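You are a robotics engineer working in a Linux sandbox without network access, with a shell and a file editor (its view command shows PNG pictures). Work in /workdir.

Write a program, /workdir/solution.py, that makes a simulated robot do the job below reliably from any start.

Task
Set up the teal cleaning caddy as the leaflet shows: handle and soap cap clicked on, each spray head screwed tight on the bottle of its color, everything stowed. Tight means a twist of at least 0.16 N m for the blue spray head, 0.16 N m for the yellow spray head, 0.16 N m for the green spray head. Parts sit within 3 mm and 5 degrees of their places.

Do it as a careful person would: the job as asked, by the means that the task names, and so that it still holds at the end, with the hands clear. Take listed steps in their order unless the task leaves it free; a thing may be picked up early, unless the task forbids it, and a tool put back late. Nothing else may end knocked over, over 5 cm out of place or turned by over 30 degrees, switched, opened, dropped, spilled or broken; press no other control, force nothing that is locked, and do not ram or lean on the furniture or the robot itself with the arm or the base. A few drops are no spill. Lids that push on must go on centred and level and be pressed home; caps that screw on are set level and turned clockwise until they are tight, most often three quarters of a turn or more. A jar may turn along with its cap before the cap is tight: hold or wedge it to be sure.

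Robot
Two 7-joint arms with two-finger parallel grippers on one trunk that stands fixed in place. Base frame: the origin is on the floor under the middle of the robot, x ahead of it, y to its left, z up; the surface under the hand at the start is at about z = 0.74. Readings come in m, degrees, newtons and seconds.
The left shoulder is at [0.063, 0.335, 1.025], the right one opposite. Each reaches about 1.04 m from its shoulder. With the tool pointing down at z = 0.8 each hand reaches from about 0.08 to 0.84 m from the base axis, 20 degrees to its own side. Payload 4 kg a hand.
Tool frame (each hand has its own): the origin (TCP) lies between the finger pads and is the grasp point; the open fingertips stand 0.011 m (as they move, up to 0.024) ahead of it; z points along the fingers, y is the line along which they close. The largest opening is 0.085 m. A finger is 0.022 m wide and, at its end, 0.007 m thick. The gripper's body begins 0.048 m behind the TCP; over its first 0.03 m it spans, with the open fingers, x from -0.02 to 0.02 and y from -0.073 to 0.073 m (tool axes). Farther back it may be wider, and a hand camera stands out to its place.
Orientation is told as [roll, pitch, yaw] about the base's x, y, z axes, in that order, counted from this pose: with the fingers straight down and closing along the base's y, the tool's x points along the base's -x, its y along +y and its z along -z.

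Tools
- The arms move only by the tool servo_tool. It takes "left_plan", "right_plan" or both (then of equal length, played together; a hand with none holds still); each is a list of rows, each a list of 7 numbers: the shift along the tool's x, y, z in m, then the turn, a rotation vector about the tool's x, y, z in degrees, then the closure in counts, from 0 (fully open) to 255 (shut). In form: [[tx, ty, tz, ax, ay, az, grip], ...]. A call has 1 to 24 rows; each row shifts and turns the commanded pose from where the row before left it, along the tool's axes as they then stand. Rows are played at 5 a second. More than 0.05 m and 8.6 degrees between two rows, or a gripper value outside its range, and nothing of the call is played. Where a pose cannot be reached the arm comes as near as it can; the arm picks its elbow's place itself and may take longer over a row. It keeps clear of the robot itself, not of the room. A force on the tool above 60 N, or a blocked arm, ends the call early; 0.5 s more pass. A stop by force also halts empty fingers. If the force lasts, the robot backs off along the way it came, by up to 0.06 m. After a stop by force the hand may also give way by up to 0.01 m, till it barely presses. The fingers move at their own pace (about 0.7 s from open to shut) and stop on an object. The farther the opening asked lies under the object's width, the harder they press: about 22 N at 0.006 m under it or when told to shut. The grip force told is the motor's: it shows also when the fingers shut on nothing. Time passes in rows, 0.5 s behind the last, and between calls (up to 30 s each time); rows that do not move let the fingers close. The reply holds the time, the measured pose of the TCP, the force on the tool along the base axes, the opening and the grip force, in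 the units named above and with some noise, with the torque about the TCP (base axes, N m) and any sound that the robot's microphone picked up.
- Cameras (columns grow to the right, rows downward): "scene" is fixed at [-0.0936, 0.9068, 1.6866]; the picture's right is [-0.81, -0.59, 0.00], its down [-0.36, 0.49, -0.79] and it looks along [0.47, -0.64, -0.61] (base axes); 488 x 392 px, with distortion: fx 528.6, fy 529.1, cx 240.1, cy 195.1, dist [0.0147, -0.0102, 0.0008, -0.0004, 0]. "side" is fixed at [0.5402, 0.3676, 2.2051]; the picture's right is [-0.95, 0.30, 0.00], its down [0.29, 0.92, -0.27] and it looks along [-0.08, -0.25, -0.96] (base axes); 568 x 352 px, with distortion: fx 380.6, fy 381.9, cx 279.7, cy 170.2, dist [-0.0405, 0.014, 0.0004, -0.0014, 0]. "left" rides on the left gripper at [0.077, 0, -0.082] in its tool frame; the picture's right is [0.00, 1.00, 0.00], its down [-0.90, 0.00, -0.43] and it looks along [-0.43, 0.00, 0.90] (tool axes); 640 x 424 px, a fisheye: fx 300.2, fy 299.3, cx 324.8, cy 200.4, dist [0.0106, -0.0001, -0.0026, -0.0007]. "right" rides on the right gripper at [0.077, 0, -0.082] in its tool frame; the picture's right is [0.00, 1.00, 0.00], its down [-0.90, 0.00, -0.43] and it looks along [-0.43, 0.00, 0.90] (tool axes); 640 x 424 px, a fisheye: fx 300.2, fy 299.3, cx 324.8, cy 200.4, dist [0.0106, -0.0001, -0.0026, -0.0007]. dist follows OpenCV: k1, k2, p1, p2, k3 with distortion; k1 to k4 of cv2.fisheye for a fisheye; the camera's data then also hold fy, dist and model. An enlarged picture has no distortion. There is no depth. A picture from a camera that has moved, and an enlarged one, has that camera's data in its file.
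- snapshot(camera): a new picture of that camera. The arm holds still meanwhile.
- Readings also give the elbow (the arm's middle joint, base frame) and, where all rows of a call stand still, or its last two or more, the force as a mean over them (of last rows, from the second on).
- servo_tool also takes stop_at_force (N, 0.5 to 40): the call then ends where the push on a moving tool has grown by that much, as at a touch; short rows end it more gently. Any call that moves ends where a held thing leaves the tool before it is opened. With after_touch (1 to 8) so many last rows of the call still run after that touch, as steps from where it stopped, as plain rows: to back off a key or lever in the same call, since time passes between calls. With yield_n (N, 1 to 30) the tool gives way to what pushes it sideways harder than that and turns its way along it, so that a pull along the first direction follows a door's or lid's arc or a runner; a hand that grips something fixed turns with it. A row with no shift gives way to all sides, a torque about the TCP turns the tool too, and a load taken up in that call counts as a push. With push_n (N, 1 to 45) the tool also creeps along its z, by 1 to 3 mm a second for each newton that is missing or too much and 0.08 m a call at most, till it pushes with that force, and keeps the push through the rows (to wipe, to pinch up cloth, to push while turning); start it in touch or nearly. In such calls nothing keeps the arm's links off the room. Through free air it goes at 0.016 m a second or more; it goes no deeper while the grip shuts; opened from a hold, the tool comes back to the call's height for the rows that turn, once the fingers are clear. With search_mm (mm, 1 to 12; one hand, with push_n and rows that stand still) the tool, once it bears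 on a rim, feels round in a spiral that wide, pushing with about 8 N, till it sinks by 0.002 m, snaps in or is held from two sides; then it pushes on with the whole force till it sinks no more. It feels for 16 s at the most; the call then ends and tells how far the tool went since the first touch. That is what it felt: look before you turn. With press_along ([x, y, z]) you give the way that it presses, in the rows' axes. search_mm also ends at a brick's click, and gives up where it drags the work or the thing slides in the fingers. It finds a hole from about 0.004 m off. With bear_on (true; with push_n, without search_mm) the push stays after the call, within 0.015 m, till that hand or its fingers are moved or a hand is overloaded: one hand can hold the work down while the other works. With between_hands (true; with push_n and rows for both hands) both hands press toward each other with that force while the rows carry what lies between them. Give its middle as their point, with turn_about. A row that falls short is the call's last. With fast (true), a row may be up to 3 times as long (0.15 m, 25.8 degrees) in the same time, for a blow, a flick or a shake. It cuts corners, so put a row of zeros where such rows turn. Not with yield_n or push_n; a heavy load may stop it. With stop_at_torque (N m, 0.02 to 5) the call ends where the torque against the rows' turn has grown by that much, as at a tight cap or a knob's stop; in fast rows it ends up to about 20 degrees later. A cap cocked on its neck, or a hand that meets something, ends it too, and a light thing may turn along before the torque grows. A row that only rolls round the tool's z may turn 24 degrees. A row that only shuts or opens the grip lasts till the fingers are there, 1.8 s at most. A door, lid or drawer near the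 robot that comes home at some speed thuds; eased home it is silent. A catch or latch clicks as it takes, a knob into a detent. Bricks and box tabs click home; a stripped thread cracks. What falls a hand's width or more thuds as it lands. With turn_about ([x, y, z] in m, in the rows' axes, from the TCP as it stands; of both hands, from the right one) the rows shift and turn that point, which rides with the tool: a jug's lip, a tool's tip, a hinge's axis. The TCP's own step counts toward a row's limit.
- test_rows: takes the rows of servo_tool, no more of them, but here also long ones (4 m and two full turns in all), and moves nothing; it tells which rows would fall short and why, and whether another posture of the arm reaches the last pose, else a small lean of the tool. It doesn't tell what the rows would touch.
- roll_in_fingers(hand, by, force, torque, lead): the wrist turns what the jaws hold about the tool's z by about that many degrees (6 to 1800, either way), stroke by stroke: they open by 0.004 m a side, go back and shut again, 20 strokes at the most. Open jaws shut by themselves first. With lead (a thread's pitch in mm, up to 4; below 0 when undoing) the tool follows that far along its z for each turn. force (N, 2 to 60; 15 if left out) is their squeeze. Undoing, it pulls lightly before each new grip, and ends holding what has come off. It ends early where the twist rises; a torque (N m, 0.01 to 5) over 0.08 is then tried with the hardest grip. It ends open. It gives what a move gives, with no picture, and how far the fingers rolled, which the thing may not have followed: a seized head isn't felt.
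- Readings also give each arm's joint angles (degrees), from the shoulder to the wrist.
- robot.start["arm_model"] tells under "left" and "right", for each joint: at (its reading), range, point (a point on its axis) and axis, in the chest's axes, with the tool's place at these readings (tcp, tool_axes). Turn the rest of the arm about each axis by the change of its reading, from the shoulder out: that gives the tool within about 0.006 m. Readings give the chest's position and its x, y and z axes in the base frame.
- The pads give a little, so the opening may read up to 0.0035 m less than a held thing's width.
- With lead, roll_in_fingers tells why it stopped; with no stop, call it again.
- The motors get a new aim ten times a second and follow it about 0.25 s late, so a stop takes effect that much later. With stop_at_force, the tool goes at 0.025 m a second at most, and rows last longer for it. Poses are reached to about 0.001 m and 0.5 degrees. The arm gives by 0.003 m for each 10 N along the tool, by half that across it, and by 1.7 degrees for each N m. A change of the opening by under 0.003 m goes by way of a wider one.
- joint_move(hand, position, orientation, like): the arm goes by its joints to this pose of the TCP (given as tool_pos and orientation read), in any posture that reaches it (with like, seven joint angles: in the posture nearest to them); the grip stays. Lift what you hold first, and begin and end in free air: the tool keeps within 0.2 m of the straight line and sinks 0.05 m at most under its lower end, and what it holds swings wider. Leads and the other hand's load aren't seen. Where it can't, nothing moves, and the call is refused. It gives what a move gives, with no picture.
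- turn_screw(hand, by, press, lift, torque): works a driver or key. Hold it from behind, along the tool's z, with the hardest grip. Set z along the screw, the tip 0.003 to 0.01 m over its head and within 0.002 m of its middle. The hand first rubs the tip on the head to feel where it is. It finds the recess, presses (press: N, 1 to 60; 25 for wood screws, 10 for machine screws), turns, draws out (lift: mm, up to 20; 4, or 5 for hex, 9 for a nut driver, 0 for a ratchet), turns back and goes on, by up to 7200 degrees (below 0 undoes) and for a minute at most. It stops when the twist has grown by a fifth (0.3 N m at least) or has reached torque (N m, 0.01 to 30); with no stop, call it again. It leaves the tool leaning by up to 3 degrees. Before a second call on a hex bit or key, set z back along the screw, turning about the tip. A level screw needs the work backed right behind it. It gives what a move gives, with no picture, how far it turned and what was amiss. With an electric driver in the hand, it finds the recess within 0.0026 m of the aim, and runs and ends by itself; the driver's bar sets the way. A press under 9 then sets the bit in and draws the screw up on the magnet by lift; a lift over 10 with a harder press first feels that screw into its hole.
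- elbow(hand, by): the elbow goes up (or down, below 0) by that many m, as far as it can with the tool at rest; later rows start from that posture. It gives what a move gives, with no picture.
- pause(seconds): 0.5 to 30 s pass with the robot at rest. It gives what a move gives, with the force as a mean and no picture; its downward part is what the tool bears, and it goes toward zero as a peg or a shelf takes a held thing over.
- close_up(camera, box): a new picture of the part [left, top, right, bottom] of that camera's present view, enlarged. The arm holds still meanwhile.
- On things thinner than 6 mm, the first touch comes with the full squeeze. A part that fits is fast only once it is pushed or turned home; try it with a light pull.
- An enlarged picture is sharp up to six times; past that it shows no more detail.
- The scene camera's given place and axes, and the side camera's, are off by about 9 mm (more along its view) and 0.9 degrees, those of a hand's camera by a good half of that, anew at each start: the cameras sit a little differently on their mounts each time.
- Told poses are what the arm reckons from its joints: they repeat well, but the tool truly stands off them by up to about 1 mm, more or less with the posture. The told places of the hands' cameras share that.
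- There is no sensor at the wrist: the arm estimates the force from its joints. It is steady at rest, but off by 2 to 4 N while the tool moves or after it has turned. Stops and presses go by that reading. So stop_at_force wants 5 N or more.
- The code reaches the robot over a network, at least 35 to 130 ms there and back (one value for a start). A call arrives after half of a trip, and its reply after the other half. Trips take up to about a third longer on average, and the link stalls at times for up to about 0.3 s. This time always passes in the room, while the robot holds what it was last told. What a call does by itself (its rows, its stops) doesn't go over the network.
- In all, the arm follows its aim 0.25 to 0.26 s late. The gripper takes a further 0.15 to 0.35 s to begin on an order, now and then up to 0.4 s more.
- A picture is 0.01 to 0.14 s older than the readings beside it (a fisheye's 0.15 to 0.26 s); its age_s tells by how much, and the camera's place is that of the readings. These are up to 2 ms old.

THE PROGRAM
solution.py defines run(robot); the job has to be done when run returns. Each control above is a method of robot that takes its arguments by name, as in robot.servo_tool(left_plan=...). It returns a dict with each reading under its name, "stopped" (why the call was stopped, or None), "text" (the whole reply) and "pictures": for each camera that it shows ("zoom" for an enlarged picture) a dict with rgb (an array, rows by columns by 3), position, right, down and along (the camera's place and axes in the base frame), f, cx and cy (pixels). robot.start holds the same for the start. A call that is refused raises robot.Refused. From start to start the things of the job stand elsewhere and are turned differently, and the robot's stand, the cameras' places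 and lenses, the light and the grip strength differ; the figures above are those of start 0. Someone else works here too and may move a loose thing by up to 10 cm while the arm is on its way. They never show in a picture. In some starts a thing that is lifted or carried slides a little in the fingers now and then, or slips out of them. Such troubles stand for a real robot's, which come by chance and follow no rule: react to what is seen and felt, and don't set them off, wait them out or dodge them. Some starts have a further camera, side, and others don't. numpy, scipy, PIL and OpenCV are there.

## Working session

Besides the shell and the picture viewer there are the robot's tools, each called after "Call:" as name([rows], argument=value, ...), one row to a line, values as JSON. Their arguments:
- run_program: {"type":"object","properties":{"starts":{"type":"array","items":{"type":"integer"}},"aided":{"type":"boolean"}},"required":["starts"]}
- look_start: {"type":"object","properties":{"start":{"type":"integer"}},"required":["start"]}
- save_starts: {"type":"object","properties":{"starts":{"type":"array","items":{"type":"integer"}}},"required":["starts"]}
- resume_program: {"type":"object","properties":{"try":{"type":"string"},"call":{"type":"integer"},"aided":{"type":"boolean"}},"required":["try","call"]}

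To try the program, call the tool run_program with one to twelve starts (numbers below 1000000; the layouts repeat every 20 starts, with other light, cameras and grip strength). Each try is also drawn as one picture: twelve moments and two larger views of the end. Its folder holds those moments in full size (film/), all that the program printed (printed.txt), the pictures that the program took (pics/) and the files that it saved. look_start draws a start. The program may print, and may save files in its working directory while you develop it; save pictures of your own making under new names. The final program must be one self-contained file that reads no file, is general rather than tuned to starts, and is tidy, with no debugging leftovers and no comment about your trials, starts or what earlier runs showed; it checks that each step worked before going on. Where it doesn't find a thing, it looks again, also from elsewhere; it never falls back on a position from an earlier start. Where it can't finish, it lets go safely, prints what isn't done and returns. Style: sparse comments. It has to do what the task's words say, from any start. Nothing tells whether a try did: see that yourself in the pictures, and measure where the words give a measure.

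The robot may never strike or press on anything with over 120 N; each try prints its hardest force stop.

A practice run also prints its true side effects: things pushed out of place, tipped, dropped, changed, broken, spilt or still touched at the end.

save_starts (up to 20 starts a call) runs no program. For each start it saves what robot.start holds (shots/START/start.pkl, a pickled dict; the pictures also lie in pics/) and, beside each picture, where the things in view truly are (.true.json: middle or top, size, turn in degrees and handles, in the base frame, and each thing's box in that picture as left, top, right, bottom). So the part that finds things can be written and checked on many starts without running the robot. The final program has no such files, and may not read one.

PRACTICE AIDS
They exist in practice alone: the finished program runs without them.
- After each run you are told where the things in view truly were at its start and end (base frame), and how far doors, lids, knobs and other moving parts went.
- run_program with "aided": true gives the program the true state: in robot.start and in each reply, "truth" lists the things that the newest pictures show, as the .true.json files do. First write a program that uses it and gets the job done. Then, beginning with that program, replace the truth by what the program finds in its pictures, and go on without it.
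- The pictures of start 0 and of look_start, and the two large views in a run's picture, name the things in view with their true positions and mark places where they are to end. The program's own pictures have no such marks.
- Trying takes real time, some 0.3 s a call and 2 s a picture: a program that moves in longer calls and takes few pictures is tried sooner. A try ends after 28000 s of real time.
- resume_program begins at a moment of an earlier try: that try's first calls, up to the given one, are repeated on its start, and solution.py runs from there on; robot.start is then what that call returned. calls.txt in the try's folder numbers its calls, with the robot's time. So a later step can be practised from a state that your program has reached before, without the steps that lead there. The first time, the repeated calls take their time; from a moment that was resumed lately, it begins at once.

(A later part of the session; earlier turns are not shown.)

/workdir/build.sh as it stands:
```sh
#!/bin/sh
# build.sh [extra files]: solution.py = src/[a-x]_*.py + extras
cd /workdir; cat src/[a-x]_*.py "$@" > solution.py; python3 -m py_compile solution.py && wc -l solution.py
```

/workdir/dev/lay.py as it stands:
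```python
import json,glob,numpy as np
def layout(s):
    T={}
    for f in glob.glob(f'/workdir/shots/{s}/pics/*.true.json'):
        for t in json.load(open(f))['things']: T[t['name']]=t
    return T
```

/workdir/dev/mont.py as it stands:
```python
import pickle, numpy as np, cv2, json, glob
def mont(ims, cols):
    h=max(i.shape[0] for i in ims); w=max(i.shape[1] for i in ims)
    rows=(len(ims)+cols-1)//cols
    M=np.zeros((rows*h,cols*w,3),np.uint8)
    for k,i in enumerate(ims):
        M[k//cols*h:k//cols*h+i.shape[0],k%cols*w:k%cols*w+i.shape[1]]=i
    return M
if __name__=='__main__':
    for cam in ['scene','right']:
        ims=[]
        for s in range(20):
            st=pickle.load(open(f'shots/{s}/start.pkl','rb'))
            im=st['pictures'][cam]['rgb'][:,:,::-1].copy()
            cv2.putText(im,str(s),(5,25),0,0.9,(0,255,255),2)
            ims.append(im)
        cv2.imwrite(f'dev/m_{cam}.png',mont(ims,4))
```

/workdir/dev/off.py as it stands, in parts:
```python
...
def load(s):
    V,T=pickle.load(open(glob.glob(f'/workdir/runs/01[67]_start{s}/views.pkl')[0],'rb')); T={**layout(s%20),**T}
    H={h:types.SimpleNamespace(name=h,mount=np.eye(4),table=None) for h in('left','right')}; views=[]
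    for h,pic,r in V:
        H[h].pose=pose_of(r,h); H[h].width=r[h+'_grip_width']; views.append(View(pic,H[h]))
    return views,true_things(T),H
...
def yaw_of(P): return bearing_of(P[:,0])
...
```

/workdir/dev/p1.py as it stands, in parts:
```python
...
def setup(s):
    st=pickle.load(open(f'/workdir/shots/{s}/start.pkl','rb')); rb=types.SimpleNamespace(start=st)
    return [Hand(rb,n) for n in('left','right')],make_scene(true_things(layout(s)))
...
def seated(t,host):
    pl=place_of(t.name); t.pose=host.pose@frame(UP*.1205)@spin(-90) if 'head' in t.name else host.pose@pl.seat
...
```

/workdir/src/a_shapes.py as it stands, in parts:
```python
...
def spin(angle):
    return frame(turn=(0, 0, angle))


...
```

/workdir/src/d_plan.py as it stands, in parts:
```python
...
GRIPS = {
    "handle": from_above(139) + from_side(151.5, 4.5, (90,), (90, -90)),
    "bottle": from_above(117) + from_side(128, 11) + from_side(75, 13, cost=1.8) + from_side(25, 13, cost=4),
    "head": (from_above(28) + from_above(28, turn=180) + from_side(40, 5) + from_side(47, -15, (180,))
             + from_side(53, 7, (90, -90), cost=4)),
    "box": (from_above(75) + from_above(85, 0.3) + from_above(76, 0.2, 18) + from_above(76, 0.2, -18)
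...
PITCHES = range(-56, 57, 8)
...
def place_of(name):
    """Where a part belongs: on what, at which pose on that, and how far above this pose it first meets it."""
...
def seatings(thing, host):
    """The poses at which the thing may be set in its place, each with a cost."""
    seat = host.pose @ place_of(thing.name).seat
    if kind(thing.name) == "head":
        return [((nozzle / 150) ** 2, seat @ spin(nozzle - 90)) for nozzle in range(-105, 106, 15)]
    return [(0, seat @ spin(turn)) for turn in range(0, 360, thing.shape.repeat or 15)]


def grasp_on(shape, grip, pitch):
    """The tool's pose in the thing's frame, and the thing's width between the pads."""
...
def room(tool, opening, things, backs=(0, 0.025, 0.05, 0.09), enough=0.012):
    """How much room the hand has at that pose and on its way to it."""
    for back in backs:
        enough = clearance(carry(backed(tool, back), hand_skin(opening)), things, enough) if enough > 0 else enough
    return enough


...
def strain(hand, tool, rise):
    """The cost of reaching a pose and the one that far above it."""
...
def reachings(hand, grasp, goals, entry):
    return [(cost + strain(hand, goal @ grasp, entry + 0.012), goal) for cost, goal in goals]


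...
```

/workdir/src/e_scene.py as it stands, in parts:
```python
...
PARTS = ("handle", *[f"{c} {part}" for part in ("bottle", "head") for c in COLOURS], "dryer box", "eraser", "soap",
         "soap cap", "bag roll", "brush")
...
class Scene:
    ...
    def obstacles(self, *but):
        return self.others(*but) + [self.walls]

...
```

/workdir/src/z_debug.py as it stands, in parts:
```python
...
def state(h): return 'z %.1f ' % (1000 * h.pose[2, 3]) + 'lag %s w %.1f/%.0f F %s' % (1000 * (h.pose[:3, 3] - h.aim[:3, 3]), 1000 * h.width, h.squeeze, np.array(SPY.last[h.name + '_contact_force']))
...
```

```bash
cd /workdir && cat src/z_debug.py; cat dev/p1.py; cat dev/x2.py; ls dev
```

```text
# ======== development only ========
import copy, pickle, time, traceback, base64
LOG = open('log.txt', 'w')
np.set_printoptions(suppress=True, linewidth=200, precision=1)
TRUE={'caddy':'cleaning caddy','leaflet':'leaflet','handle':'caddy handle','dryer box':'dryer sheet box','soap':'soap bottle','bag roll':'trash bag roll','eraser':'eraser pad','brush':'scrub brush','soap cap':'soap cap','stand':'drying stand','holder':'slotted holder'}
for _c in COLOURS: TRUE[_c+' head']=_c+' spray head'; TRUE[_c+' bottle']=_c+' spray bottle'
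class Spy:
    def __init__(s, robot, n=0):
        s.r, s.start, s.Refused, s.n, s.t, s.last = robot, robot.start, robot.Refused, n, 0, robot.start
        s.truth = {t['name']: t for t in robot.start.get('truth', [])}; s.looks = []; s.held = []; s.now = dict(s.truth)
    def __getattr__(s, name):
        def call(**kw):
            try: rep = getattr(s.r, name)(**kw)
            except s.Refused as e:
                log('REFUSED', name, str(e)[:200]); raise
            s.n += 1; s.t = rep.get('time_s', s.t)
            if 'left_tool_pos' in rep: s.last = rep
            if name == 'snapshot':
                s.now = {t['name']: t for t in rep.get('truth', [])}
                held = [TRUE[h.load.name] for h in JOB.hands if h.load]
                for k, t in s.now.items():
                    o = s.truth.get(k)
                    if o and k not in held and k not in s.held and (norm(np.subtract(o['centre'], t['centre'])) > 0.004 or abs(o['tilt'] - t['tilt']) > 4):
                        log('  TRUTH', k, 'moved', 1000 * np.subtract(t['centre'], o['centre']), 'yaw', round(wrap(t['yaw'] - o['yaw'])), 'tilt', t['tilt'])
                s.truth.update(s.now); s.held = held
            if rep.get('stopped'): log('  stopped:', str(rep['stopped']).replace('the force on the tool changed by as much as was asked','touch').split('; the commanded')[0][:170])
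            if rep.get('heard'): log('  heard:', rep['heard'])
            return rep
        return call
SPY = JOB = None
def log(*a): print('%4d %5.0f' % (SPY.n, SPY.t), *a, file=LOG, flush=True)
def err(thing):
    t = getattr(SPY, 'now', SPY.truth).get(TRUE.get(thing.name))
    if not t: return ''
    rp = thing.shape.repeat
    return 'err %s yaw %.1f tilt %.1f/%s' % (1000 * (thing.middle - t['centre']), (bearing_of(thing.pose[:, 0]) - t['yaw'] + rp / 2) % rp - rp / 2 if rp else 0, thing.tilt, t['tilt'])
def show(a):
    if isinstance(a, (Thing, Hand)): return a.name
    if isinstance(a, (float, np.floating)): return '%.4g' % a
    if isinstance(a, np.ndarray): return str(1000 * a[:3, 3]) if a.shape == (4, 4) else '~'
    if isinstance(a, Plan): return '%s pitch %.0f w %.0f open %.0f roll %.0f' % (a.hand.name, angle_between(a.tool[:3, 2], -UP), 1000 * a.width, 1000 * a.opening, a.hand.posture(a.tool)[2])
    if isinstance(a, tuple) and len(a) < 4: return '(' + ' '.join(map(show, a)) + ')'
    return str(a) if isinstance(a, (str, int, bool, np.bool_, np.integer, type(None))) else '~'
def trace(owner, name, before=False, extra=None, args=True):
    d = owner if isinstance(owner, dict) else owner.__dict__
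    if name not in d: return
    f = d[name]
    def g(*a, **k):
        words = ' '.join(w for w in map(show, a) if w != '~') if args else ''
        if before: log(name.upper(), words)
        was = {id(x): x.pose.copy() for x in a if isinstance(x, Thing)}
        if isinstance(a[-1], Hand) or len(a) > 1 and isinstance(a[1], Hand): was['grasp'] = a[1].grasp.copy()
        r = f(*a, **k)
        if not before: log(' ', name, words, '->', show(r), extra(a, was) if extra else '')
        return r
    owner.__setitem__(name, g) if isinstance(owner, dict) else setattr(owner, name, g)
def moved(a, was):
    t = a[1]; d = inv(was[id(t)]) @ t.pose
    return 'by %s %.1f %s' % (1000 * (t.place - was[id(t)][:3, 3]), turn_of(d)[2], err(t))
def slid(a, was):
    h = a[1]; d = inv(h.grasp) @ was['grasp']
    return '%s base %s turn %s %s' % (h.load.name, 1000 * (inv(h.grasp)[:3, 3] - inv(was['grasp'])[:3, 3]), turn_of(d), err(h.load)) if h.load else ''
def state(h): return 'z %.1f ' % (1000 * h.pose[2, 3]) + 'lag %s w %.1f/%.0f F %s' % (1000 * (h.pose[:3, 3] - h.aim[:3, 3]), 1000 * h.width, h.squeeze, np.array(SPY.last[h.name + '_contact_force']))
def dump():
    sc = JOB.scene
    return dict(n=SPY.n, hands=[{k: (v.name if isinstance(v, Thing) else v) for k, v in h.__dict__.items() if k not in ('robot', 'held')} for h in JOB.hands],
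                job={k: (v.name if isinstance(v, Hand) else copy.deepcopy(v)) for k, v in JOB.__dict__.items() if k not in ('robot', 'scene', 'hands', 'views', 'survey')},
                things=sc and {k: t.pose.copy() for k, t in sc.things.items()}, seats=sc and {k: (h.name, s) for k, (h, s) in sc.seats.items()},
                table=sc and sc.table.shape.corners, lost=sc and set(sc.lost), fast=sc and set(sc.fast), racked=sc and {k: (h.name, s) for k, (h, s) in sc.racked.items()}, truth=getattr(SPY, 'now', SPY.truth))
_look = Hand.look
def look(h):
    v = _look(h); SPY.looks.append(dict(dump(), hand=h.name, lens={k: x for k, x in v.lens.items() if k != 'rgb'})); return v
Hand.look = look
STEPS = []
for _n in ('fit', 'tighten', 'click', 'check', 'search_for'):
    if _n in Job.__dict__:
        def _w(self, *a, _f=Job.__dict__[_n], _n=_n):
            STEPS.append(((_n, *map(show, a)), dump())); pickle.dump((STEPS, SPY.looks), open('state.pkl', 'wb')); return _f(self, *a)
        _w.__name__ = _n; setattr(Job, _n, _w)
for _n in ('fit', 'tighten', 'click', 'park', 'recover', 'find', 'set_aside', 'check', 'release', 'lower', 'look_all_over'): trace(Job, _n, True)
trace(Job, 'inspect', extra=slid); trace(Job, 'check_load', extra=lambda a, w: err(a[1].load)); trace(Scene, 'measure', extra=moved)
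trace(Scene, 'seek', extra=lambda a, w: err(a[0].things[a[1]]) if a[1] in a[0].things else '')
trace(Scene, 'note', extra=lambda a, w: 'seated %s fast %s' % (a[1].name in a[0].seats, a[1].name in a[0].fast)); trace(globals(), 'search_fallen'); trace(globals(), 'slide_of'); trace(globals(), 'search'); trace(globals(), 'plan_move'); trace(globals(), 'plan_turning')
for _n in ('feel', 'press', 'jaws'): trace(Hand, _n, extra=lambda a, w: state(a[0]))
trace(Job, 'stroke', extra=lambda a, w: 'z %.1f ' % (1000 * a[1].load.place[2]) + state(a[1]) if a[1].load else '')
trace(Job, 'travel', extra=lambda a, w: str(np.array(a[1].joints).round()))
_init = Trouble.__init__
def _trouble(s, *a): log('TROUBLE', *a); Exception.__init__(s, *a)
Trouble.__init__ = _trouble
RESUME = globals().get('RESUME')
def restore(st, robot):
    job = Job.__new__(Job); job.robot = robot; job.hands = []
    slab = Thing('table', frame(UP * TABLE), Shape(Piece('any', 1000 * st['table'], True), spacing=0.03))
    ft = globals()['find_table']; globals()['find_table'] = lambda v: slab
    sc = job.scene = Scene([]); globals()['find_table'] = ft
    sc.things = {k: Thing(k, p) for k, p in st['things'].items()}; sc.lost, sc.fast = st['lost'], st['fast']
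    sc.seats, sc.racked = ({k: (sc.things[h], s) for k, (h, s) in st[w].items()} for w in ('seats', 'racked'))
    for d in st['hands']:
        h = Hand.__new__(Hand); h.__dict__.update(d); h.robot = robot; h.held = None; h.load = h.load and sc.things[h.load]; job.hands.append(h)
    job.__dict__.update(st['job']); job.busy = next((h for h in job.hands if h.name == job.busy), None)
    return job
_jinit = Job.__init__
def _ji(self, robot):
    global JOB
    JOB = self
    if RESUME:
        self.__dict__.update(restore(pickle.loads(base64.b64decode(RESUME)), robot).__dict__); self.survey = lambda: None
    else: _jinit(self, robot)
Job.__init__ = _ji
_dump = dump
def dump():
    d = _dump(); d['job'].pop('survey', None); return d
_run = run
def run(robot):
    global SPY
    SPY = Spy(robot, pickle.loads(base64.b64decode(RESUME))['n'] if RESUME else 0); t0 = time.process_time()
    try: _run(SPY)
    except Exception: log('CRASH', traceback.format_exc()); print('CRASH')
    log('END cpu %.0f' % (time.process_time() - t0)); pickle.dump((STEPS, SPY.looks), open('state.pkl', 'wb'))
from off import *
np.set_printoptions(linewidth=200,suppress=True)
def make_scene(T):
    global find_table
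    import off
    c=T['caddy'].place; near=min(t.place[0] for t in T.values())-0.045
    slab=Thing('table',frame(UP*TABLE),Shape(Piece('any',[(1000*x,1000*y,z) for x in(near,near+.6) for y in(c[1]-.65,c[1]+.57) for z in(-1,0)],True),spacing=.03))
    off.find_table=lambda v:slab
    sc=Scene([])
    for n,t in T.items(): sc.things[n].pose=t.pose; sc.lost.discard(n)
    sc.things['leaflet'].pose=frame((near+.48,c[1]-.03,TABLE),(0,0,-90)); sc.lost.discard('leaflet')
    sc.add_racks(); return sc
def setup(s):
    st=pickle.load(open(f'/workdir/shots/{s}/start.pkl','rb')); rb=types.SimpleNamespace(start=st)
    return [Hand(rb,n) for n in('left','right')],make_scene(true_things(layout(s)))
def put_hand(h,pose,width,load=None,grasp=DOWN):
    h.pose=h.aim=pose; h.width=width; h.closure=closure_for(width); h.roll=h.posture(pose)[2]; h.load,h.grasp=load,grasp
    if load: load.pose=pose@inv(grasp)
def route(h,goal,others):
    try: path=plan_route(h,h.within_reach(goal),others)
    except Trouble: return None
    body=hand_skin(h.width)
    if h.load: body=np.r_[body,carry(inv(h.grasp),h.load.shape.skin)]
    rolls=[h.posture(p)[2] for p in path]
    return max(carry(p,body)[:,2].min() for p in path),max(np.abs(np.diff(rolls)).max(),max(gap(a,b)[1] for a,b in zip(path,path[1:])))
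def seated(t,host):
    pl=place_of(t.name); t.pose=host.pose@frame(UP*.1205)@spin(-90) if 'head' in t.name else host.pose@pl.seat
def move(hands,sc,n,depth=0):
    T=sc.things; t=T[n]; pl=place_of(n); host=T[pl.host]; others=sc.obstacles(t); words=''
    lift=max(.02,lift_for(carry(t.pose,t.shape.skin),others)+.008); goals=seatings(t,host); entry=pl.entry
    c,p=plan_move(hands,t,goals,entry,lift,others); aside=not p
    if aside: goals,entry=sc.clearings(t),HOVER; c,p=plan_move(hands,t,goals,entry,lift,others)
    if not p: return '**NOPLAN',True
    h=p.hand; pitch=angle_between(p.tool[:3,2],-UP); goal=best_goal(reachings(h,p.grasp,goals,entry),t,p.grasp,p.width,others)[1]
    put_hand(h,h.station(.42,.5*h.side,1.15,0),p.opening); r0=route(h,backed(p.tool,hover_over(t,p.tool)),others+[t])
    put_hand(h,raised(p.tool,lift),p.width,t,p.grasp); r=route(h,raised(goal,entry+(0 if aside else .012 if 'head' in n else HOVER))@p.grasp,others); h.load=None
    words='%s%.1f p%.0f>%.0f w%.0f l%.0f %s%s'%(h.name[0],c,pitch,angle_between((goal@p.grasp)[:3,2],-UP),p.width*1000,1000*lift,'h%.2f/%.0f'%r if r else 'NOROUTE','' if r0 else ' NOWAY')
    if aside:
        t.pose=goal; more=move(hands,sc,n,depth+1)[0] if depth<2 else '**LOOP'
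        return words+' ASIDE%s t%.0f '%(np.round(goal[:2,3],2),t.tilt*0+lean_of(goal))+more,True
    return words,c>1.5 or not r or not r0 or r[0]>0.97 or r[1]>20
if __name__=='__main__':
  for s in map(int,sys.argv[1:]):
    hands,sc=setup(s); T=sc.things; out=[]; t0=time.time()
    for n in PARTS:
        if n in sc.lost: out.append(n+' unknown'); continue
        words,odd=move(hands,sc,n); seated(T[n],T[place_of(n).host])
        if odd: out.append(n[0]+kind(n)[:2]+' '+words)
    print(s,'%.0fs'%(time.time()-t0),' | '.join(out),flush=True)

import random
def _collect(self):
    self.survey(); sc = self.scene; rnd = random.Random(int(1e5 * sc.things['caddy'].place[0]))
    full = sc.things['caddy'].place[1] > 0.035
    keep = ['handle', 'blue bottle', 'yellow bottle', 'green bottle', 'blue head'] if full else []
    order = keep + [n for n in (PARTS if full else PARTS[::-1]) if n not in keep]
    for name in order:
        if name in keep:
            for k in range(3):
                try:
                    if name not in sc.seats: self.fit(name)
                    if 'head' in name: self.tighten(name)
                    break
                except Trouble as t:
                    try: self.recover(t)
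                    except Trouble: break
            continue
        try:
            log('DROPTEST', name)
            thing = sc.things[name]; place = place_of(name); caddy = sc.things['caddy']
            host = Thing(place.host, caddy.pose @ place_of(place.host).seat) if place.host != 'caddy' else caddy
            lift = {"head": 0.108, "handle": 0.04}.get(kind(name), 0.02)
            _, plan = plan_move(self.hands, thing, host, place, lift, sc.obstacles(thing))
            if not plan: continue
            self.take(thing, plan); hand = plan.hand; hand.move(raised(hand.aim, lift))
            high = rnd.random() < 0.4
            globals()['CARRYING'] = (0.955, 1.03) if high else (0.83, 0.865, 0.9, 0.93, 0.96, 1.03)
            path = plan_route(hand, hand.within_reach(host.pose @ plan.seat @ frame(UP * (place.entry + HOVER)) @ hand.grasp), sc.obstacles(thing) + [self.partner(hand).body])
            k = int(len(path) * rnd.uniform(0.05, 0.75))
            hand.play(path[:k + 1]); hand.closure = closure_for(hand.width + 0.01); hand.play(path[k:k + 5])
            at = thing.middle; log('DROPPED', name, 'high' if high else 'low', 'frac %.2f' % (k / len(path)), 1000 * at, 'lowest', round(1000 * carry(thing.pose, thing.shape.corners)[:, 2].min()))
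            hand.load, hand.grasp = None, DOWN; del sc.things[name]; hand.aim = hand.pose
            hand.move(hand.within_reach(raised(hand.pose, 0.07)))
            for v in self.look_around(np.r_[at[:2], TABLE + 0.03], 4): pass
            t = SPY.truth.get(TRUE[name]); log('LANDED', name, 1000 * (np.array(t['centre']) - np.r_[at[:2], TABLE]), 'tilt', t['tilt'])
        except Trouble as t:
            hand = self.busy
            if hand.load: sc.things.pop(hand.load.name, None)
            hand.load, hand.grasp = None, DOWN; hand.jaws(0.06); hand.aim = hand.pose
            try: hand.move(hand.within_reach(raised(hand.pose, 0.07)))
            except Trouble: pass
Job.run = _collect
_r.py
cal.pkl
e1.py
e2.py
e3.py
e4.py
ed.py
f1.py
f2.py
f3.py
f66.png
f67.png
f69.png
f72.png
fing.py
geo.py
geo2.pkl
geo5.pkl
geo5.py
last.sh
lay.py
lg.sh
lib0.py
lib1.py
m_right.png
m_scene.png
mont.py
off.py
p1.py
p2.py
p3.py
p4.py
pk.py
prof.py
prof2.py
q1.py
q2.py
q3.py
q4.py
q5.pkl
q5.py
q6.py
q7.py
q8.py
q9.py
rect.py
resume.py
rv.py
s1.py
s2.py
sheet.py
t.png
t1.py
t10.py
t11.py
t12.py
t13.py
t14.py
t15.py
t16.py
t17.py
t2.py
t3.py
t4.py
t5.py
t6.py
t7.py
t8.py
t9.py
tones.pkl
undef.py
v2.py
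x1.py
x2.py
x3.py
```

```bash
cd /workdir/dev && export OMP_NUM_THREADS=1 OPENBLAS_NUM_THREADS=1 && cat off.py | head -40 && (cd .. && sh build.sh) && (timeout 550 python3 p1.py 0 1 2 3 4 5 6 7 8 9 > /tmp/p1a.txt 2>&1 & timeout 550 python3 p1.py 10 11 12 13 14 15 16 17 18 19 > /tmp/p1b.txt 2>&1; wait); cat /tmp/p1a.txt /tmp/p1b.txt
```

```text
"""offline helpers"""
import sys,pickle,glob,time,types
sys.path.insert(0,'/workdir/dev')
from mont import mont
from lay import layout
for _f in sorted(glob.glob('/workdir/src/[a-x]_*.py')): exec(compile(open(_f).read(),_f,'exec'))
TRUE={'caddy':'cleaning caddy','leaflet':'leaflet','handle':'caddy handle','dryer box':'dryer sheet box','soap':'soap bottle','bag roll':'trash bag roll','eraser':'eraser pad','brush':'scrub brush','soap cap':'soap cap','stand':'drying stand','holder':'slotted holder'}
for _c in COLOURS: TRUE[_c+' head']=_c+' spray head'; TRUE[_c+' bottle']=_c+' spray bottle'
def true_things(T):
    out={}
    for n,k in TRUE.items():
        if k in T:
            t=T[k]; P=frame([*t['centre'][:2],t['foot_top_z'][0]],(0,0,t['yaw']+(90 if n=='holder' else 0)))
            if 'head' in n: P=P@frame((0.013,0,0.1))
            out[n]=Thing(n,P)
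    return out
def pose_of(r,h):
    P=frame(r[h+'_tool_pos']); P[:3,:3]=Rotation.from_euler('xyz',r[h+'_orientation'],degrees=True).as_matrix(); return P@DOWN
def load(s):
    V,T=pickle.load(open(glob.glob(f'/workdir/runs/01[67]_start{s}/views.pkl')[0],'rb')); T={**layout(s%20),**T}
    H={h:types.SimpleNamespace(name=h,mount=np.eye(4),table=None) for h in('left','right')}; views=[]
    for h,pic,r in V:
        H[h].pose=pose_of(r,h); H[h].width=r[h+'_grip_width']; views.append(View(pic,H[h]))
    return views,true_things(T),H
STARTS=[20,21,22,23,24,25,27,28,29,31,32,36]
def draw(view,things,k=2,span=2,gamma=0.7):
    im=cv2.resize((255*(view.lens['rgb'][:,:,::-1]/255)**gamma).astype(np.uint8),None,fx=k,fy=k,interpolation=cv2.INTER_CUBIC)
    for t in [view.gripper,*things]:
        P,o,w,g=edges(view,t,[x for x in things if x is not t],span)
        for u,oo,ww in zip((view.project(P)+0.5)*k-0.5,o,w):
            cv2.circle(im,tuple(u.round().astype(int)),0 if k<3 else 1,(0,255,0) if ww>0.3 and abs(oo)<0.8 else (0,0,255),-1)
    return im
class Zoom(View):
    def __init__(s,pic,table):
        s.told=np.eye(4); s.told[:3]=np.array([pic[k] for k in("right","down","along","position")]).T
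        h=types.SimpleNamespace(pose=s.told@inv(LENS),width=0.085,mount=np.eye(4),table=np.float32(table)); View.__init__(s,pic,h)
    def project(s,P):
        l=carry(inv(s.told),P); return l[...,:2]/np.maximum(l[...,2:],1e-3)*s.lens['f']+[s.lens['cx'],s.lens['cy']]
def yaw_of(P): return bearing_of(P[:,0])
NEW=[40,42,43,46,47,48,50,53,54,55,56,58]
1899 solution.py
0 37s ghe l2.6 p24>24 w19 l112 h0.90/4 | eer r3.0 p16>16 w24 l20 h0.93/7
1 46s ghe l2.7 p24>24 w19 l112 h0.96/10 | dbo r2.0 p16>16 w30 l20 h0.96/8 | eer r3.0 p8>8 w24 l20 h0.83/7
2 51s eer r3.0 p8>8 w24 l20 h0.83/7
3 54s bbo l1.0 p24>24 w27 l20 h1.03/5 | eer r3.1 p0>0 w24 l20 h0.96/10
4 47s eer l3.2 p0>0 w24 l20 h0.93/7
5 46s eer r2.8 p0>0 w24 l20 h0.93/8 | bbr r2.4 p16>16 w34 l20 h0.96/11
6 54s ghe l2.4 p24>24 w19 l112 h0.96/10 | eer r3.2 p8>8 w24 l20 h0.93/7
7 51s eer r3.2 p16>16 w24 l20 h0.96/3
8 46s yhe l2.5 p24>24 w19 l112 h0.96/9 | ghe l5.3 p48>48 w19 l112 h0.96/9 | dbo r1.8 p16>16 w70 l20 h0.96/4 | eer r3.6 p24>24 w24 l20 h0.96/5
9 53s eer r3.0 p16>16 w24 l20 h0.96/7
10 47s ghe l2.5 p24>24 w19 l112 h0.90/8 | eer r2.9 p0>0 w24 l20 h0.96/8 | bbr l1.6 p24>24 w34 l20 h0.96/7
11 48s dbo r1.5 p8>8 w30 l40 h0.96/6 | eer r3.3 p8>8 w24 l20 h0.83/6
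12 91s dbo l3.6 p24>24 w30 l20 h0.96/5 | eer r3.3 p8>8 w24 l20 h0.93/7 | sca **NOPLAN
13 36s ghe l2.3 p24>24 w19 l112 h0.89/8 | eer r3.0 p16>16 w24 l20 h0.83/8
14 45s eer r3.2 p8>8 w24 l20 h0.83/6
15 51s eer r3.1 p8>8 w24 l20 h0.83/7
16 59s dbo r3.7 p24>24 w30 l20 h0.96/7 | eer r1.3 p16>16 w50 l20 h0.83/8 ASIDE[ 0.5  -0.42] t0 r4.4 p16>16 w24 l20 h0.96/9
17 49s ghe l1.9 p24>24 w19 l112 h0.96/9 | eer r3.2 p8>8 w24 l20 h0.83/7
18 52s yhe l1.8 p16>16 w19 l112 h0.96/8 | ghe l2.7 p32>32 w19 l112 h0.96/4 | eer r3.0 p16>16 w24 l20 h0.93/7
19 57s eer r3.2 p0>0 w24 l20 h0.96/9
```

```bash
cd /workdir/dev && export OMP_NUM_THREADS=1 OPENBLAS_NUM_THREADS=1 && cat > q10.py <<'E'
from p1 import *
hands,sc=setup(12); T=sc.things
for n,t in T.items(): print(n, np.round(t.place,3), round(yaw_of(t.pose)), n in sc.lost)
for n in PARTS:
    if n=='soap cap': break
    seated(T[n],T[place_of(n).host])
t=T['soap cap']; others=sc.obstacles(t)
for (grip,cost),pitch in itertools.product(GRIPS['cap'][:1],PITCHES):
    grasp,w=grasp_on(t.shape,grip,pitch)
    for h in hands:
        r=[(strain(h,t.pose@spin(a)@grasp,.04),a) for a in range(0,360,15)]
        ok=[(round(c,1),a,round(1000*room(t.pose@spin(a)@grasp,w+.012,others),1)) for c,a in r if np.isfinite(c)]
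        e=min(c for c,_ in reachings(h,grasp,seatings(t,T['soap']),.012))
        print(pitch,h.name,round(w,4),e,sorted(ok,key=lambda x:-x[2])[:3])
E
python3 q10.py; ls ../shots/12/pics
```

```text
caddy [0.511 0.065 0.74 ] -90 False
leaflet [0.768 0.035 0.74 ] -90 False
handle [ 0.45  -0.332  0.746] -4 False
blue head [0.382 0.465 0.86 ] -95 False
yellow head [0.467 0.458 0.86 ] -95 False
green head [0.551 0.45  0.86 ] -95 False
blue bottle [0.402 0.282 0.74 ] -110 False
yellow bottle [0.523 0.283 0.74 ] 26 False
green bottle [0.36 0.19 0.74] 30 False
dryer box [0.643 0.051 0.74 ] -107 False
soap [ 0.333 -0.015  0.74 ] -87 False
bag roll [ 0.511 -0.172  0.74 ] 12 False
eraser [ 0.556 -0.419  0.74 ] 2 False
brush [ 0.434 -0.114  0.74 ] 147 False
soap cap [ 0.647 -0.033  0.74 ] 137 False
stand [0.467 0.458 0.74 ] 85 False
holder [ 0.45  -0.332  0.74 ] -4 False
-56 left 0.026 1.7214023703134227 [(np.float64(1.8), 135, np.float64(-14.1)), (np.float64(1.8), 255, np.float64(-14.1)), (np.float64(1.8), 270, np.float64(-14.1))]
-56 right 0.026 1.794653841860333 [(np.float64(1.7), 285, np.float64(-14.1)), (np.float64(1.7), 300, np.float64(-14.1)), (np.float64(1.7), 315, np.float64(-14.1))]
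-48 left 0.026 1.3241167197592334 [(np.float64(1.4), 135, np.float64(-3.2)), (np.float64(1.4), 270, np.float64(-9.1)), (np.float64(1.4), 255, np.float64(-9.3))]
-48 right 0.026 1.4014624046930007 [(np.float64(1.3), 300, np.float64(-6.5)), (np.float64(1.3), 315, np.float64(-7.3)), (np.float64(1.3), 285, np.float64(-8.0))]
-40 left 0.026 0.9797235326413909 [(np.float64(1.1), 135, np.float64(-3.4)), (np.float64(1.1), 270, np.float64(-7.3)), (np.float64(1.1), 150, np.float64(-11.6))]
-40 right 0.026 1.0679353449541686 [(np.float64(1.0), 285, np.float64(-3.8)), (np.float64(1.0), 315, np.float64(-3.9)), (np.float64(1.0), 300, np.float64(-4.5))]
-32 left 0.026 0.6783047282546983 [(np.float64(0.8), 135, np.float64(-1.5)), (np.float64(1.7), 285, np.float64(-2.2)), (np.float64(0.8), 150, np.float64(-8.0))]
-32 right 0.026 0.7813601028084547 [(np.float64(0.7), 300, np.float64(-1.4)), (np.float64(0.7), 285, np.float64(-2.2)), (np.float64(0.7), 315, np.float64(-4.3))]
-24 left 0.026 0.4304807887223561 [(np.float64(0.6), 120, np.float64(-3.6)), (np.float64(0.6), 135, np.float64(-3.7)), (np.float64(0.9), 285, np.float64(-3.9))]
-24 right 0.026 0.5348902051120947 [(np.float64(0.6), 300, np.float64(-1.2)), (np.float64(0.5), 315, np.float64(-3.5)), (np.float64(0.7), 285, np.float64(-3.9))]
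-16 left 0.026 0.2358240555306688 [(np.float64(0.4), 120, np.float64(-3.3)), (np.float64(0.5), 285, np.float64(-3.7)), (np.float64(0.5), 135, np.float64(-3.8))]
-16 right 0.026 0.3388819708584464 [(np.float64(0.4), 315, np.float64(-1.4)), (np.float64(0.5), 300, np.float64(-1.6)), (np.float64(0.3), 330, np.float64(-1.8))]
-8 left 0.026 0.09237955525801116 [(np.float64(0.3), 270, np.float64(-2.6)), (np.float64(0.2), 105, np.float64(-3.3)), (np.float64(0.5), 135, np.float64(-3.7))]
-8 right 0.026 0.19335008385181468 [(np.float64(0.2), 330, np.float64(-1.4)), (np.float64(0.1), 105, np.float64(-3.3)), (np.float64(0.1), 135, np.float64(-3.7))]
0 left 0.026 0.0001591096262852408 [(np.float64(0.1), 300, np.float64(-2.3)), (np.float64(0.2), 270, np.float64(-3.1)), (np.float64(0.1), 330, np.float64(-3.1))]
0 right 0.026 0.09801742141388628 [(np.float64(0.5), 300, np.float64(-2.3)), (np.float64(0.1), 330, np.float64(-3.1)), (np.float64(0.0), 135, np.float64(-3.2))]
8 left 0.026 0.09252702751797366 [(np.float64(1.0), 255, np.float64(-2.4)), (np.float64(0.7), 120, np.float64(-3.2)), (np.float64(0.2), 90, np.float64(-3.6))]
8 right 0.026 0.18714076295604284 [(np.float64(0.4), 180, np.float64(-0.3)), (np.float64(0.3), 165, np.float64(-1.2)), (np.float64(0.2), 150, np.float64(-1.7))]
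16 left 0.026 0.2440961451571319 [(np.float64(1.1), 270, np.float64(-1.6)), (np.float64(0.4), 285, np.float64(-1.6)), (np.float64(0.4), 300, np.float64(-3.3))]
16 right 0.026 0.3275403899465682 [(np.float64(0.3), 120, np.float64(-1.5)), (np.float64(0.3), 135, np.float64(-1.7)), (np.float64(0.4), 150, np.float64(-1.8))]
24 left 0.026 0.5039158713161722 [(np.float64(0.6), 300, np.float64(-3.6)), (np.float64(1.1), 105, np.float64(-3.9)), (np.float64(0.6), 315, np.float64(-3.9))]
24 right 0.026 0.5544831588088444 [(np.float64(0.5), 120, np.float64(-1.3)), (np.float64(0.6), 135, np.float64(-2.4)), (np.float64(0.5), 105, np.float64(-3.9))]
32 left 0.026 0.9557996499914372 [(np.float64(0.9), 315, np.float64(-1.7)), (np.float64(1.9), 105, np.float64(-2.2)), (np.float64(0.9), 300, np.float64(-8.4))]
32 right 0.026 0.9371011640449476 [(np.float64(0.8), 120, np.float64(-1.4)), (np.float64(0.8), 105, np.float64(-2.2)), (np.float64(0.9), 135, np.float64(-2.6))]
40 left 0.026 1.5500789977465332 [(np.float64(1.3), 315, np.float64(-2.8)), (np.float64(1.3), 90, np.float64(-7.8)), (np.float64(1.3), 330, np.float64(-9.0))]
40 right 0.026 1.4599276479106784 [(np.float64(1.3), 120, np.float64(-3.0)), (np.float64(1.3), 135, np.float64(-3.9)), (np.float64(1.4), 105, np.float64(-4.8))]
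48 left 0.026 2.0891338550498615 [(np.float64(1.8), 315, np.float64(-3.2)), (np.float64(1.7), 90, np.float64(-7.9)), (np.float64(2.0), 330, np.float64(-7.9))]
48 right 0.026 1.9755586696001075 [(np.float64(1.9), 120, np.float64(-6.5)), (np.float64(1.8), 135, np.float64(-7.3)), (np.float64(2.3), 105, np.float64(-7.5))]
56 left 0.026 2.5911213713229007 [(np.float64(2.4), 315, np.float64(-6.0)), (np.float64(2.3), 75, np.float64(-11.8)), (np.float64(2.2), 90, np.float64(-11.8))]
56 right 0.026 2.449477516530556 [(np.float64(2.7), 120, np.float64(-9.1)), (np.float64(2.3), 135, np.float64(-11.1)), (np.float64(2.3), 0, np.float64(-11.8))]
000_left.json
000_left.png
000_left.true.json
000_right.json
000_right.png
000_right.true.json
000_scene.json
000_scene.png
000_scene.true.json
000_side.json
000_side.png
000_side.true.json
```

```bash
cd /workdir/dev && export OMP_NUM_THREADS=1 OPENBLAS_NUM_THREADS=1 && python3 - <<'E'
import json,glob
for s in (12,0,1,5):
  for f in glob.glob(f'/workdir/shots/{s}/pics/*.true.json'):
    d=json.load(open(f)); d=d if isinstance(d,list) else d.get('things',d)
    for t in d:
        if 'leaf' in t['name'] or 'cap' in t['name']: print(s,f[-20:],t)
E
ls ../runs | tr '\n' ' '; grep -h "leaflet" ../runs/026_start72/log.txt | head
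```

```text
12 s/000_side.true.json {'name': 'soap cap', 'centre': [0.647, -0.033, 0.75], 'size': [0.026, 0.026, 0.02], 'yaw': 137.0, 'tilt': 0, 'foot_top_z': [0.74, 0.76], 'box': [242, 103, 252, 113]}
12 /000_scene.true.json {'name': 'soap cap', 'centre': [0.647, -0.033, 0.75], 'size': [0.026, 0.026, 0.02], 'yaw': 137.0, 'tilt': 0, 'foot_top_z': [0.74, 0.76], 'box': [198, 170, 204, 177]}
12 /000_right.true.json {'name': 'soap cap', 'centre': [0.647, -0.033, 0.75], 'size': [0.026, 0.026, 0.02], 'yaw': 137.0, 'tilt': 0, 'foot_top_z': [0.74, 0.76], 'box': [330, 222, 346, 239]}
12 s/000_left.true.json {'name': 'soap cap', 'centre': [0.647, -0.033, 0.75], 'size': [0.026, 0.026, 0.02], 'yaw': 137.0, 'tilt': 0, 'foot_top_z': [0.74, 0.76], 'box': [189, 251, 206, 265]}
0 s/000_side.true.json {'name': 'soap cap', 'centre': [0.599, -0.25, 0.75], 'size': [0.026, 0.026, 0.02], 'yaw': 100.0, 'tilt': 0, 'foot_top_z': [0.74, 0.76], 'box': [216, 125, 224, 133]}
0 /000_scene.true.json {'name': 'soap cap', 'centre': [0.599, -0.25, 0.75], 'size': [0.026, 0.026, 0.02], 'yaw': 100.0, 'tilt': 0, 'foot_top_z': [0.74, 0.76], 'box': [275, 168, 284, 178]}
0 /000_right.true.json {'name': 'soap cap', 'centre': [0.599, -0.25, 0.75], 'size': [0.026, 0.026, 0.02], 'yaw': 100.0, 'tilt': 0, 'foot_top_z': [0.74, 0.76], 'box': [274, 200, 289, 219]}
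0 s/000_left.true.json {'name': 'soap cap', 'centre': [0.599, -0.25, 0.75], 'size': [0.026, 0.026, 0.02], 'yaw': 100.0, 'tilt': 0, 'foot_top_z': [0.74, 0.76], 'box': [151, 226, 165, 241]}
1 s/000_side.true.json {'name': 'soap cap', 'centre': [0.555, -0.298, 0.75], 'size': [0.026, 0.026, 0.02], 'yaw': 60.0, 'tilt': 0, 'foot_top_z': [0.74, 0.76]}
1 /000_scene.true.json {'name': 'soap cap', 'centre': [0.555, -0.298, 0.75], 'size': [0.026, 0.026, 0.02], 'yaw': 60.0, 'tilt': 0, 'foot_top_z': [0.74, 0.76], 'box': [214, 137, 222, 147]}
1 /000_right.true.json {'name': 'soap cap', 'centre': [0.555, -0.298, 0.75], 'size': [0.026, 0.026, 0.02], 'yaw': 60.0, 'tilt': 0, 'foot_top_z': [0.74, 0.76], 'box': [261, 187, 277, 206]}
1 s/000_left.true.json {'name': 'soap cap', 'centre': [0.555, -0.298, 0.75], 'size': [0.026, 0.026, 0.02], 'yaw': 60.0, 'tilt': 0, 'foot_top_z': [0.74, 0.76]}
5 s/000_side.true.json {'name': 'soap cap', 'centre': [0.461, -0.28, 0.75], 'size': [0.026, 0.026, 0.02], 'yaw': -61.0, 'tilt': 0, 'foot_top_z': [0.74, 0.76], 'box': [373, 172, 383, 183]}
5 /000_scene.true.json {'name': 'soap cap', 'centre': [0.461, -0.28, 0.75], 'size': [0.026, 0.026, 0.02], 'yaw': -61.0, 'tilt': 0, 'foot_top_z': [0.74, 0.76], 'box': [190, 272, 200, 284]}
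5 /000_right.true.json {'name': 'soap cap', 'centre': [0.461, -0.28, 0.75], 'size': [0.026, 0.026, 0.02], 'yaw': -61.0, 'tilt': 0, 'foot_top_z': [0.74, 0.76], 'box': [236, 133, 257, 155]}
5 s/000_left.true.json {'name': 'soap cap', 'centre': [0.461, -0.28, 0.75], 'size': [0.026, 0.026, 0.02], 'yaw': -61.0, 'tilt': 0, 'foot_top_z': [0.74, 0.76], 'box': [110, 172, 125, 187]}
002_start0 003_start0 003_start1 003_start10 003_start11 003_start2 003_start3 003_start4 003_start5 003_start6 003_start7 003_start8 003_start9 004_start0 005_start2 006_start2 007_start2 008_start2 009_start2 010_start2 011_start2 012_start2 013_start2 014_start5 015_start5 016_start20 016_start21 016_start22 016_start23 016_start24 016_start25 016_start27 016_start28 016_start29 016_start31 016_start32 016_start36 017_start40 017_start42 017_start43 017_start46 017_start47 017_start48 017_start50 017_start53 017_start54 017_start55 017_start56 017_start58 018_start43 018_start48 019_start2 020_start2 021_start2 022_start2 023_start2 024_start2 025_start61 025_start63 025_start64 025_start65 026_start66 026_start67 026_start69 026_start72 027_start60 027_start68 027_start73 027_start76 028_start80 028_start88 028_start93 028_start96   12    24   search leaflet [  0.   0. 740.] -> (leaflet 0.6866) 
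  12    24   seek leaflet -> True 
```

View /workdir/shots/12/pics/000_scene.png

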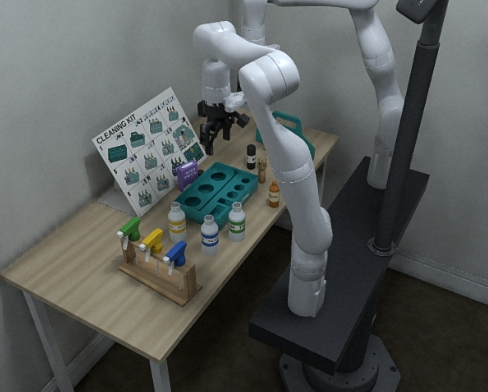

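```bash
cd /workdir/dev && export OMP_NUM_THREADS=1 OPENBLAS_NUM_THREADS=1 && python3 - <<'E'
from off import *
for r in sorted(glob.glob('/workdir/runs/02[5-8]_start*/state.pkl')):
    try:
        S,L=pickle.load(open(r,'rb')); st=[l for l in L if l['things']][0]
        P=st['things']['leaflet']; c=st['things']['caddy']; tb=st['table']
        print(r[14:25],'leaflet',P[:2,3].round(3),round(yaw_of(P),1),'caddy',c[:2,3].round(3),'table',tb.min(0)[:2].round(2),tb.max(0)[:2].round(2))
    except Exception as e: print(r,e)
E
```

```text
025_start61 leaflet [ 0.886 -0.035] -90.0 caddy [ 0.592 -0.041] table [ 0.4  -0.64] [0.99 0.57]
025_start63 leaflet [0.836 0.013] -89.6 caddy [0.536 0.053] table [ 0.35 -0.6 ] [0.94 0.63]
025_start64 leaflet [0.774 0.079] -92.7 caddy [0.475 0.098] table [ 0.3  -0.55] [0.9  0.68]
025_start65 leaflet [0.83  0.025] -88.7 caddy [0.579 0.045] table [ 0.35 -0.59] [0.94 0.63]
026_start66 leaflet [ 0.778 -0.031] -91.1 caddy [0.562 0.015] table [ 0.34 -0.6 ] [0.95 0.64]
026_start67 leaflet [0.878 0.04 ] -87.6 caddy [0.638 0.104] table [ 0.4  -0.55] [1.   0.67]
026_start69 leaflet [ 0.779 -0.064] -89.5 caddy [ 0.497 -0.104] table [ 0.31 -0.69] [0.9  0.52]
026_start72 leaflet [0.784 0.065] -89.9 caddy [0.511 0.064] table [ 0.3  -0.54] [0.89 0.67]
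027_start60 leaflet [ 0.77  -0.092] -92.4 caddy [0.499 0.025] table [ 0.34 -0.66] [0.96 0.58]
027_start68 leaflet [ 0.886 -0.025] -90.2 caddy [0.673 0.04 ] table [ 0.45 -0.6 ] [1.05 0.62]
027_start73 leaflet [0.936 0.014] -89.9 caddy [0.632 0.042] table [ 0.45 -0.6 ] [1.05 0.62]
027_start76 leaflet [0.877 0.098] -89.7 caddy [0.581 0.107] table [ 0.4  -0.54] [0.99 0.68]
028_start80 leaflet [ 0.771 -0.091] -92.1 caddy [0.5   0.025] table [ 0.35 -0.65] [0.94 0.58]
028_start88 leaflet [ 0.888 -0.026] -90.6 caddy [0.673 0.04 ] table [ 0.45 -0.6 ] [1.05 0.63]
028_start93 leaflet [0.936 0.015] -89.7 caddy [0.633 0.042] table [ 0.45 -0.6 ] [1.05 0.62]
028_start96 leaflet [0.878 0.095] -90.0 caddy [0.583 0.106] table [ 0.4  -0.55] [0.99 0.67]
```

```bash
cd /workdir/dev && export OMP_NUM_THREADS=1 OPENBLAS_NUM_THREADS=1 && sed -i "s|^for n,t in T.items(): print.*|T['leaflet'].pose=frame((.784,.065,TABLE),(0,0,-90))|; s|ok=\[(round(c,1),a,round(1000\*room(t.pose@spin(a)@grasp,w+.012,others),1))|ok=[(round(float(c),1),a,round(float(1000*room(t.pose@spin(a)@grasp,w+.012,others)),1))|" q10.py && echo "print(move(hands,sc,'soap cap'))" >> q10.py && python3 q10.py
```

```text
-56 left 0.026 1.7214023703134227 [(1.8, 120, -14.1), (1.8, 135, -14.1), (1.8, 255, -14.1)]
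-56 right 0.026 1.794653841860333 [(1.7, 285, -14.1), (1.7, 300, -14.1), (1.7, 315, -14.1)]
-48 left 0.026 1.3241167197592334 [(1.4, 135, -3.2), (1.4, 120, -3.5), (1.4, 270, -9.1)]
-48 right 0.026 1.4014624046930007 [(1.3, 315, -2.9), (1.3, 300, -6.5), (1.3, 330, -7.0)]
-40 left 0.026 0.9797235326413909 [(1.1, 120, 0.1), (1.1, 135, -3.4), (1.1, 270, -7.3)]
-40 right 0.026 1.0679353449541686 [(1.0, 330, -1.7), (1.0, 315, -3.7), (1.0, 285, -3.8)]
-32 left 0.026 0.6783047282546983 [(0.8, 120, -1.1), (0.8, 135, -1.3), (1.7, 285, -2.2)]
-32 right 0.026 0.7813601028084547 [(0.7, 330, 0.7), (0.7, 300, -1.4), (0.7, 285, -2.2)]
-24 left 0.026 0.4304807887223561 [(0.6, 120, -1.5), (0.6, 135, -3.7), (0.9, 285, -3.9)]
-24 right 0.026 0.5348902051120947 [(0.5, 330, -0.9), (0.6, 300, -1.2), (0.5, 315, -3.5)]
-16 left 0.026 0.2358240555306688 [(0.4, 105, -0.6), (0.4, 120, -3.3), (0.5, 285, -3.7)]
-16 right 0.026 0.3388819708584464 [(0.4, 315, -1.2), (0.3, 330, -1.4), (0.5, 300, -1.6)]
-8 left 0.026 0.09237955525801116 [(0.3, 270, -2.6), (0.2, 105, -3.3), (0.5, 135, -3.7)]
-8 right 0.026 0.19335008385181468 [(0.1, 345, 0.3), (0.2, 330, -1.4), (0.1, 105, -3.3)]
0 left 0.026 0.0001591096262852408 [(0.1, 300, -2.3), (0.2, 270, -3.1), (0.1, 330, -3.1)]
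0 right 0.026 0.09801742141388628 [(0.5, 300, -2.3), (0.1, 330, -3.1), (0.0, 135, -3.2)]
8 left 0.026 0.09252702751797366 [(1.0, 255, -2.4), (0.7, 120, -3.2), (0.2, 90, -3.6)]
8 right 0.026 0.18714076295604284 [(0.3, 165, 0.3), (0.4, 180, -0.3), (0.2, 150, -1.5)]
16 left 0.026 0.2440961451571319 [(1.1, 270, 1.4), (0.4, 300, -3.3), (0.4, 285, -3.4)]
16 right 0.026 0.3275403899465682 [(0.5, 165, 2.8), (0.4, 150, -1.2), (0.3, 120, -1.5)]
24 left 0.026 0.5039158713161722 [(0.7, 285, 4.0), (0.6, 300, -1.4), (1.1, 105, -3.9)]
24 right 0.026 0.5544831588088444 [(0.7, 165, 0.6), (0.6, 150, -0.9), (0.5, 120, -1.3)]
32 left 0.026 0.9557996499914372 [(1.0, 285, -0.7), (0.9, 300, -1.1), (0.9, 315, -1.2)]
32 right 0.026 0.9371011640449476 [(0.9, 150, 0.7), (0.8, 120, -1.4), (1.0, 165, -1.7)]
40 left 0.026 1.5500789977465332 [(1.3, 300, 0.1), (1.3, 315, -2.8), (1.3, 90, -7.8)]
40 right 0.026 1.4599276479106784 [(1.3, 150, -1.7), (1.3, 135, -2.1), (1.3, 120, -3.0)]
48 left 0.026 2.0891338550498615 [(1.8, 315, -3.2), (1.7, 300, -3.5), (1.7, 90, -7.9)]
48 right 0.026 1.9755586696001075 [(1.8, 135, -3.1), (1.9, 120, -6.5), (1.7, 150, -7.0)]
56 left 0.026 2.5911213713229007 [(2.4, 315, -4.6), (2.2, 300, -8.5), (2.3, 75, -11.8)]
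56 right 0.026 2.449477516530556 [(2.3, 135, -2.1), (2.7, 120, -9.1), (2.3, 0, -11.8)]
('l3.3 p24>24 w26 l20 h0.93/8 NOWAY', np.True_)
```

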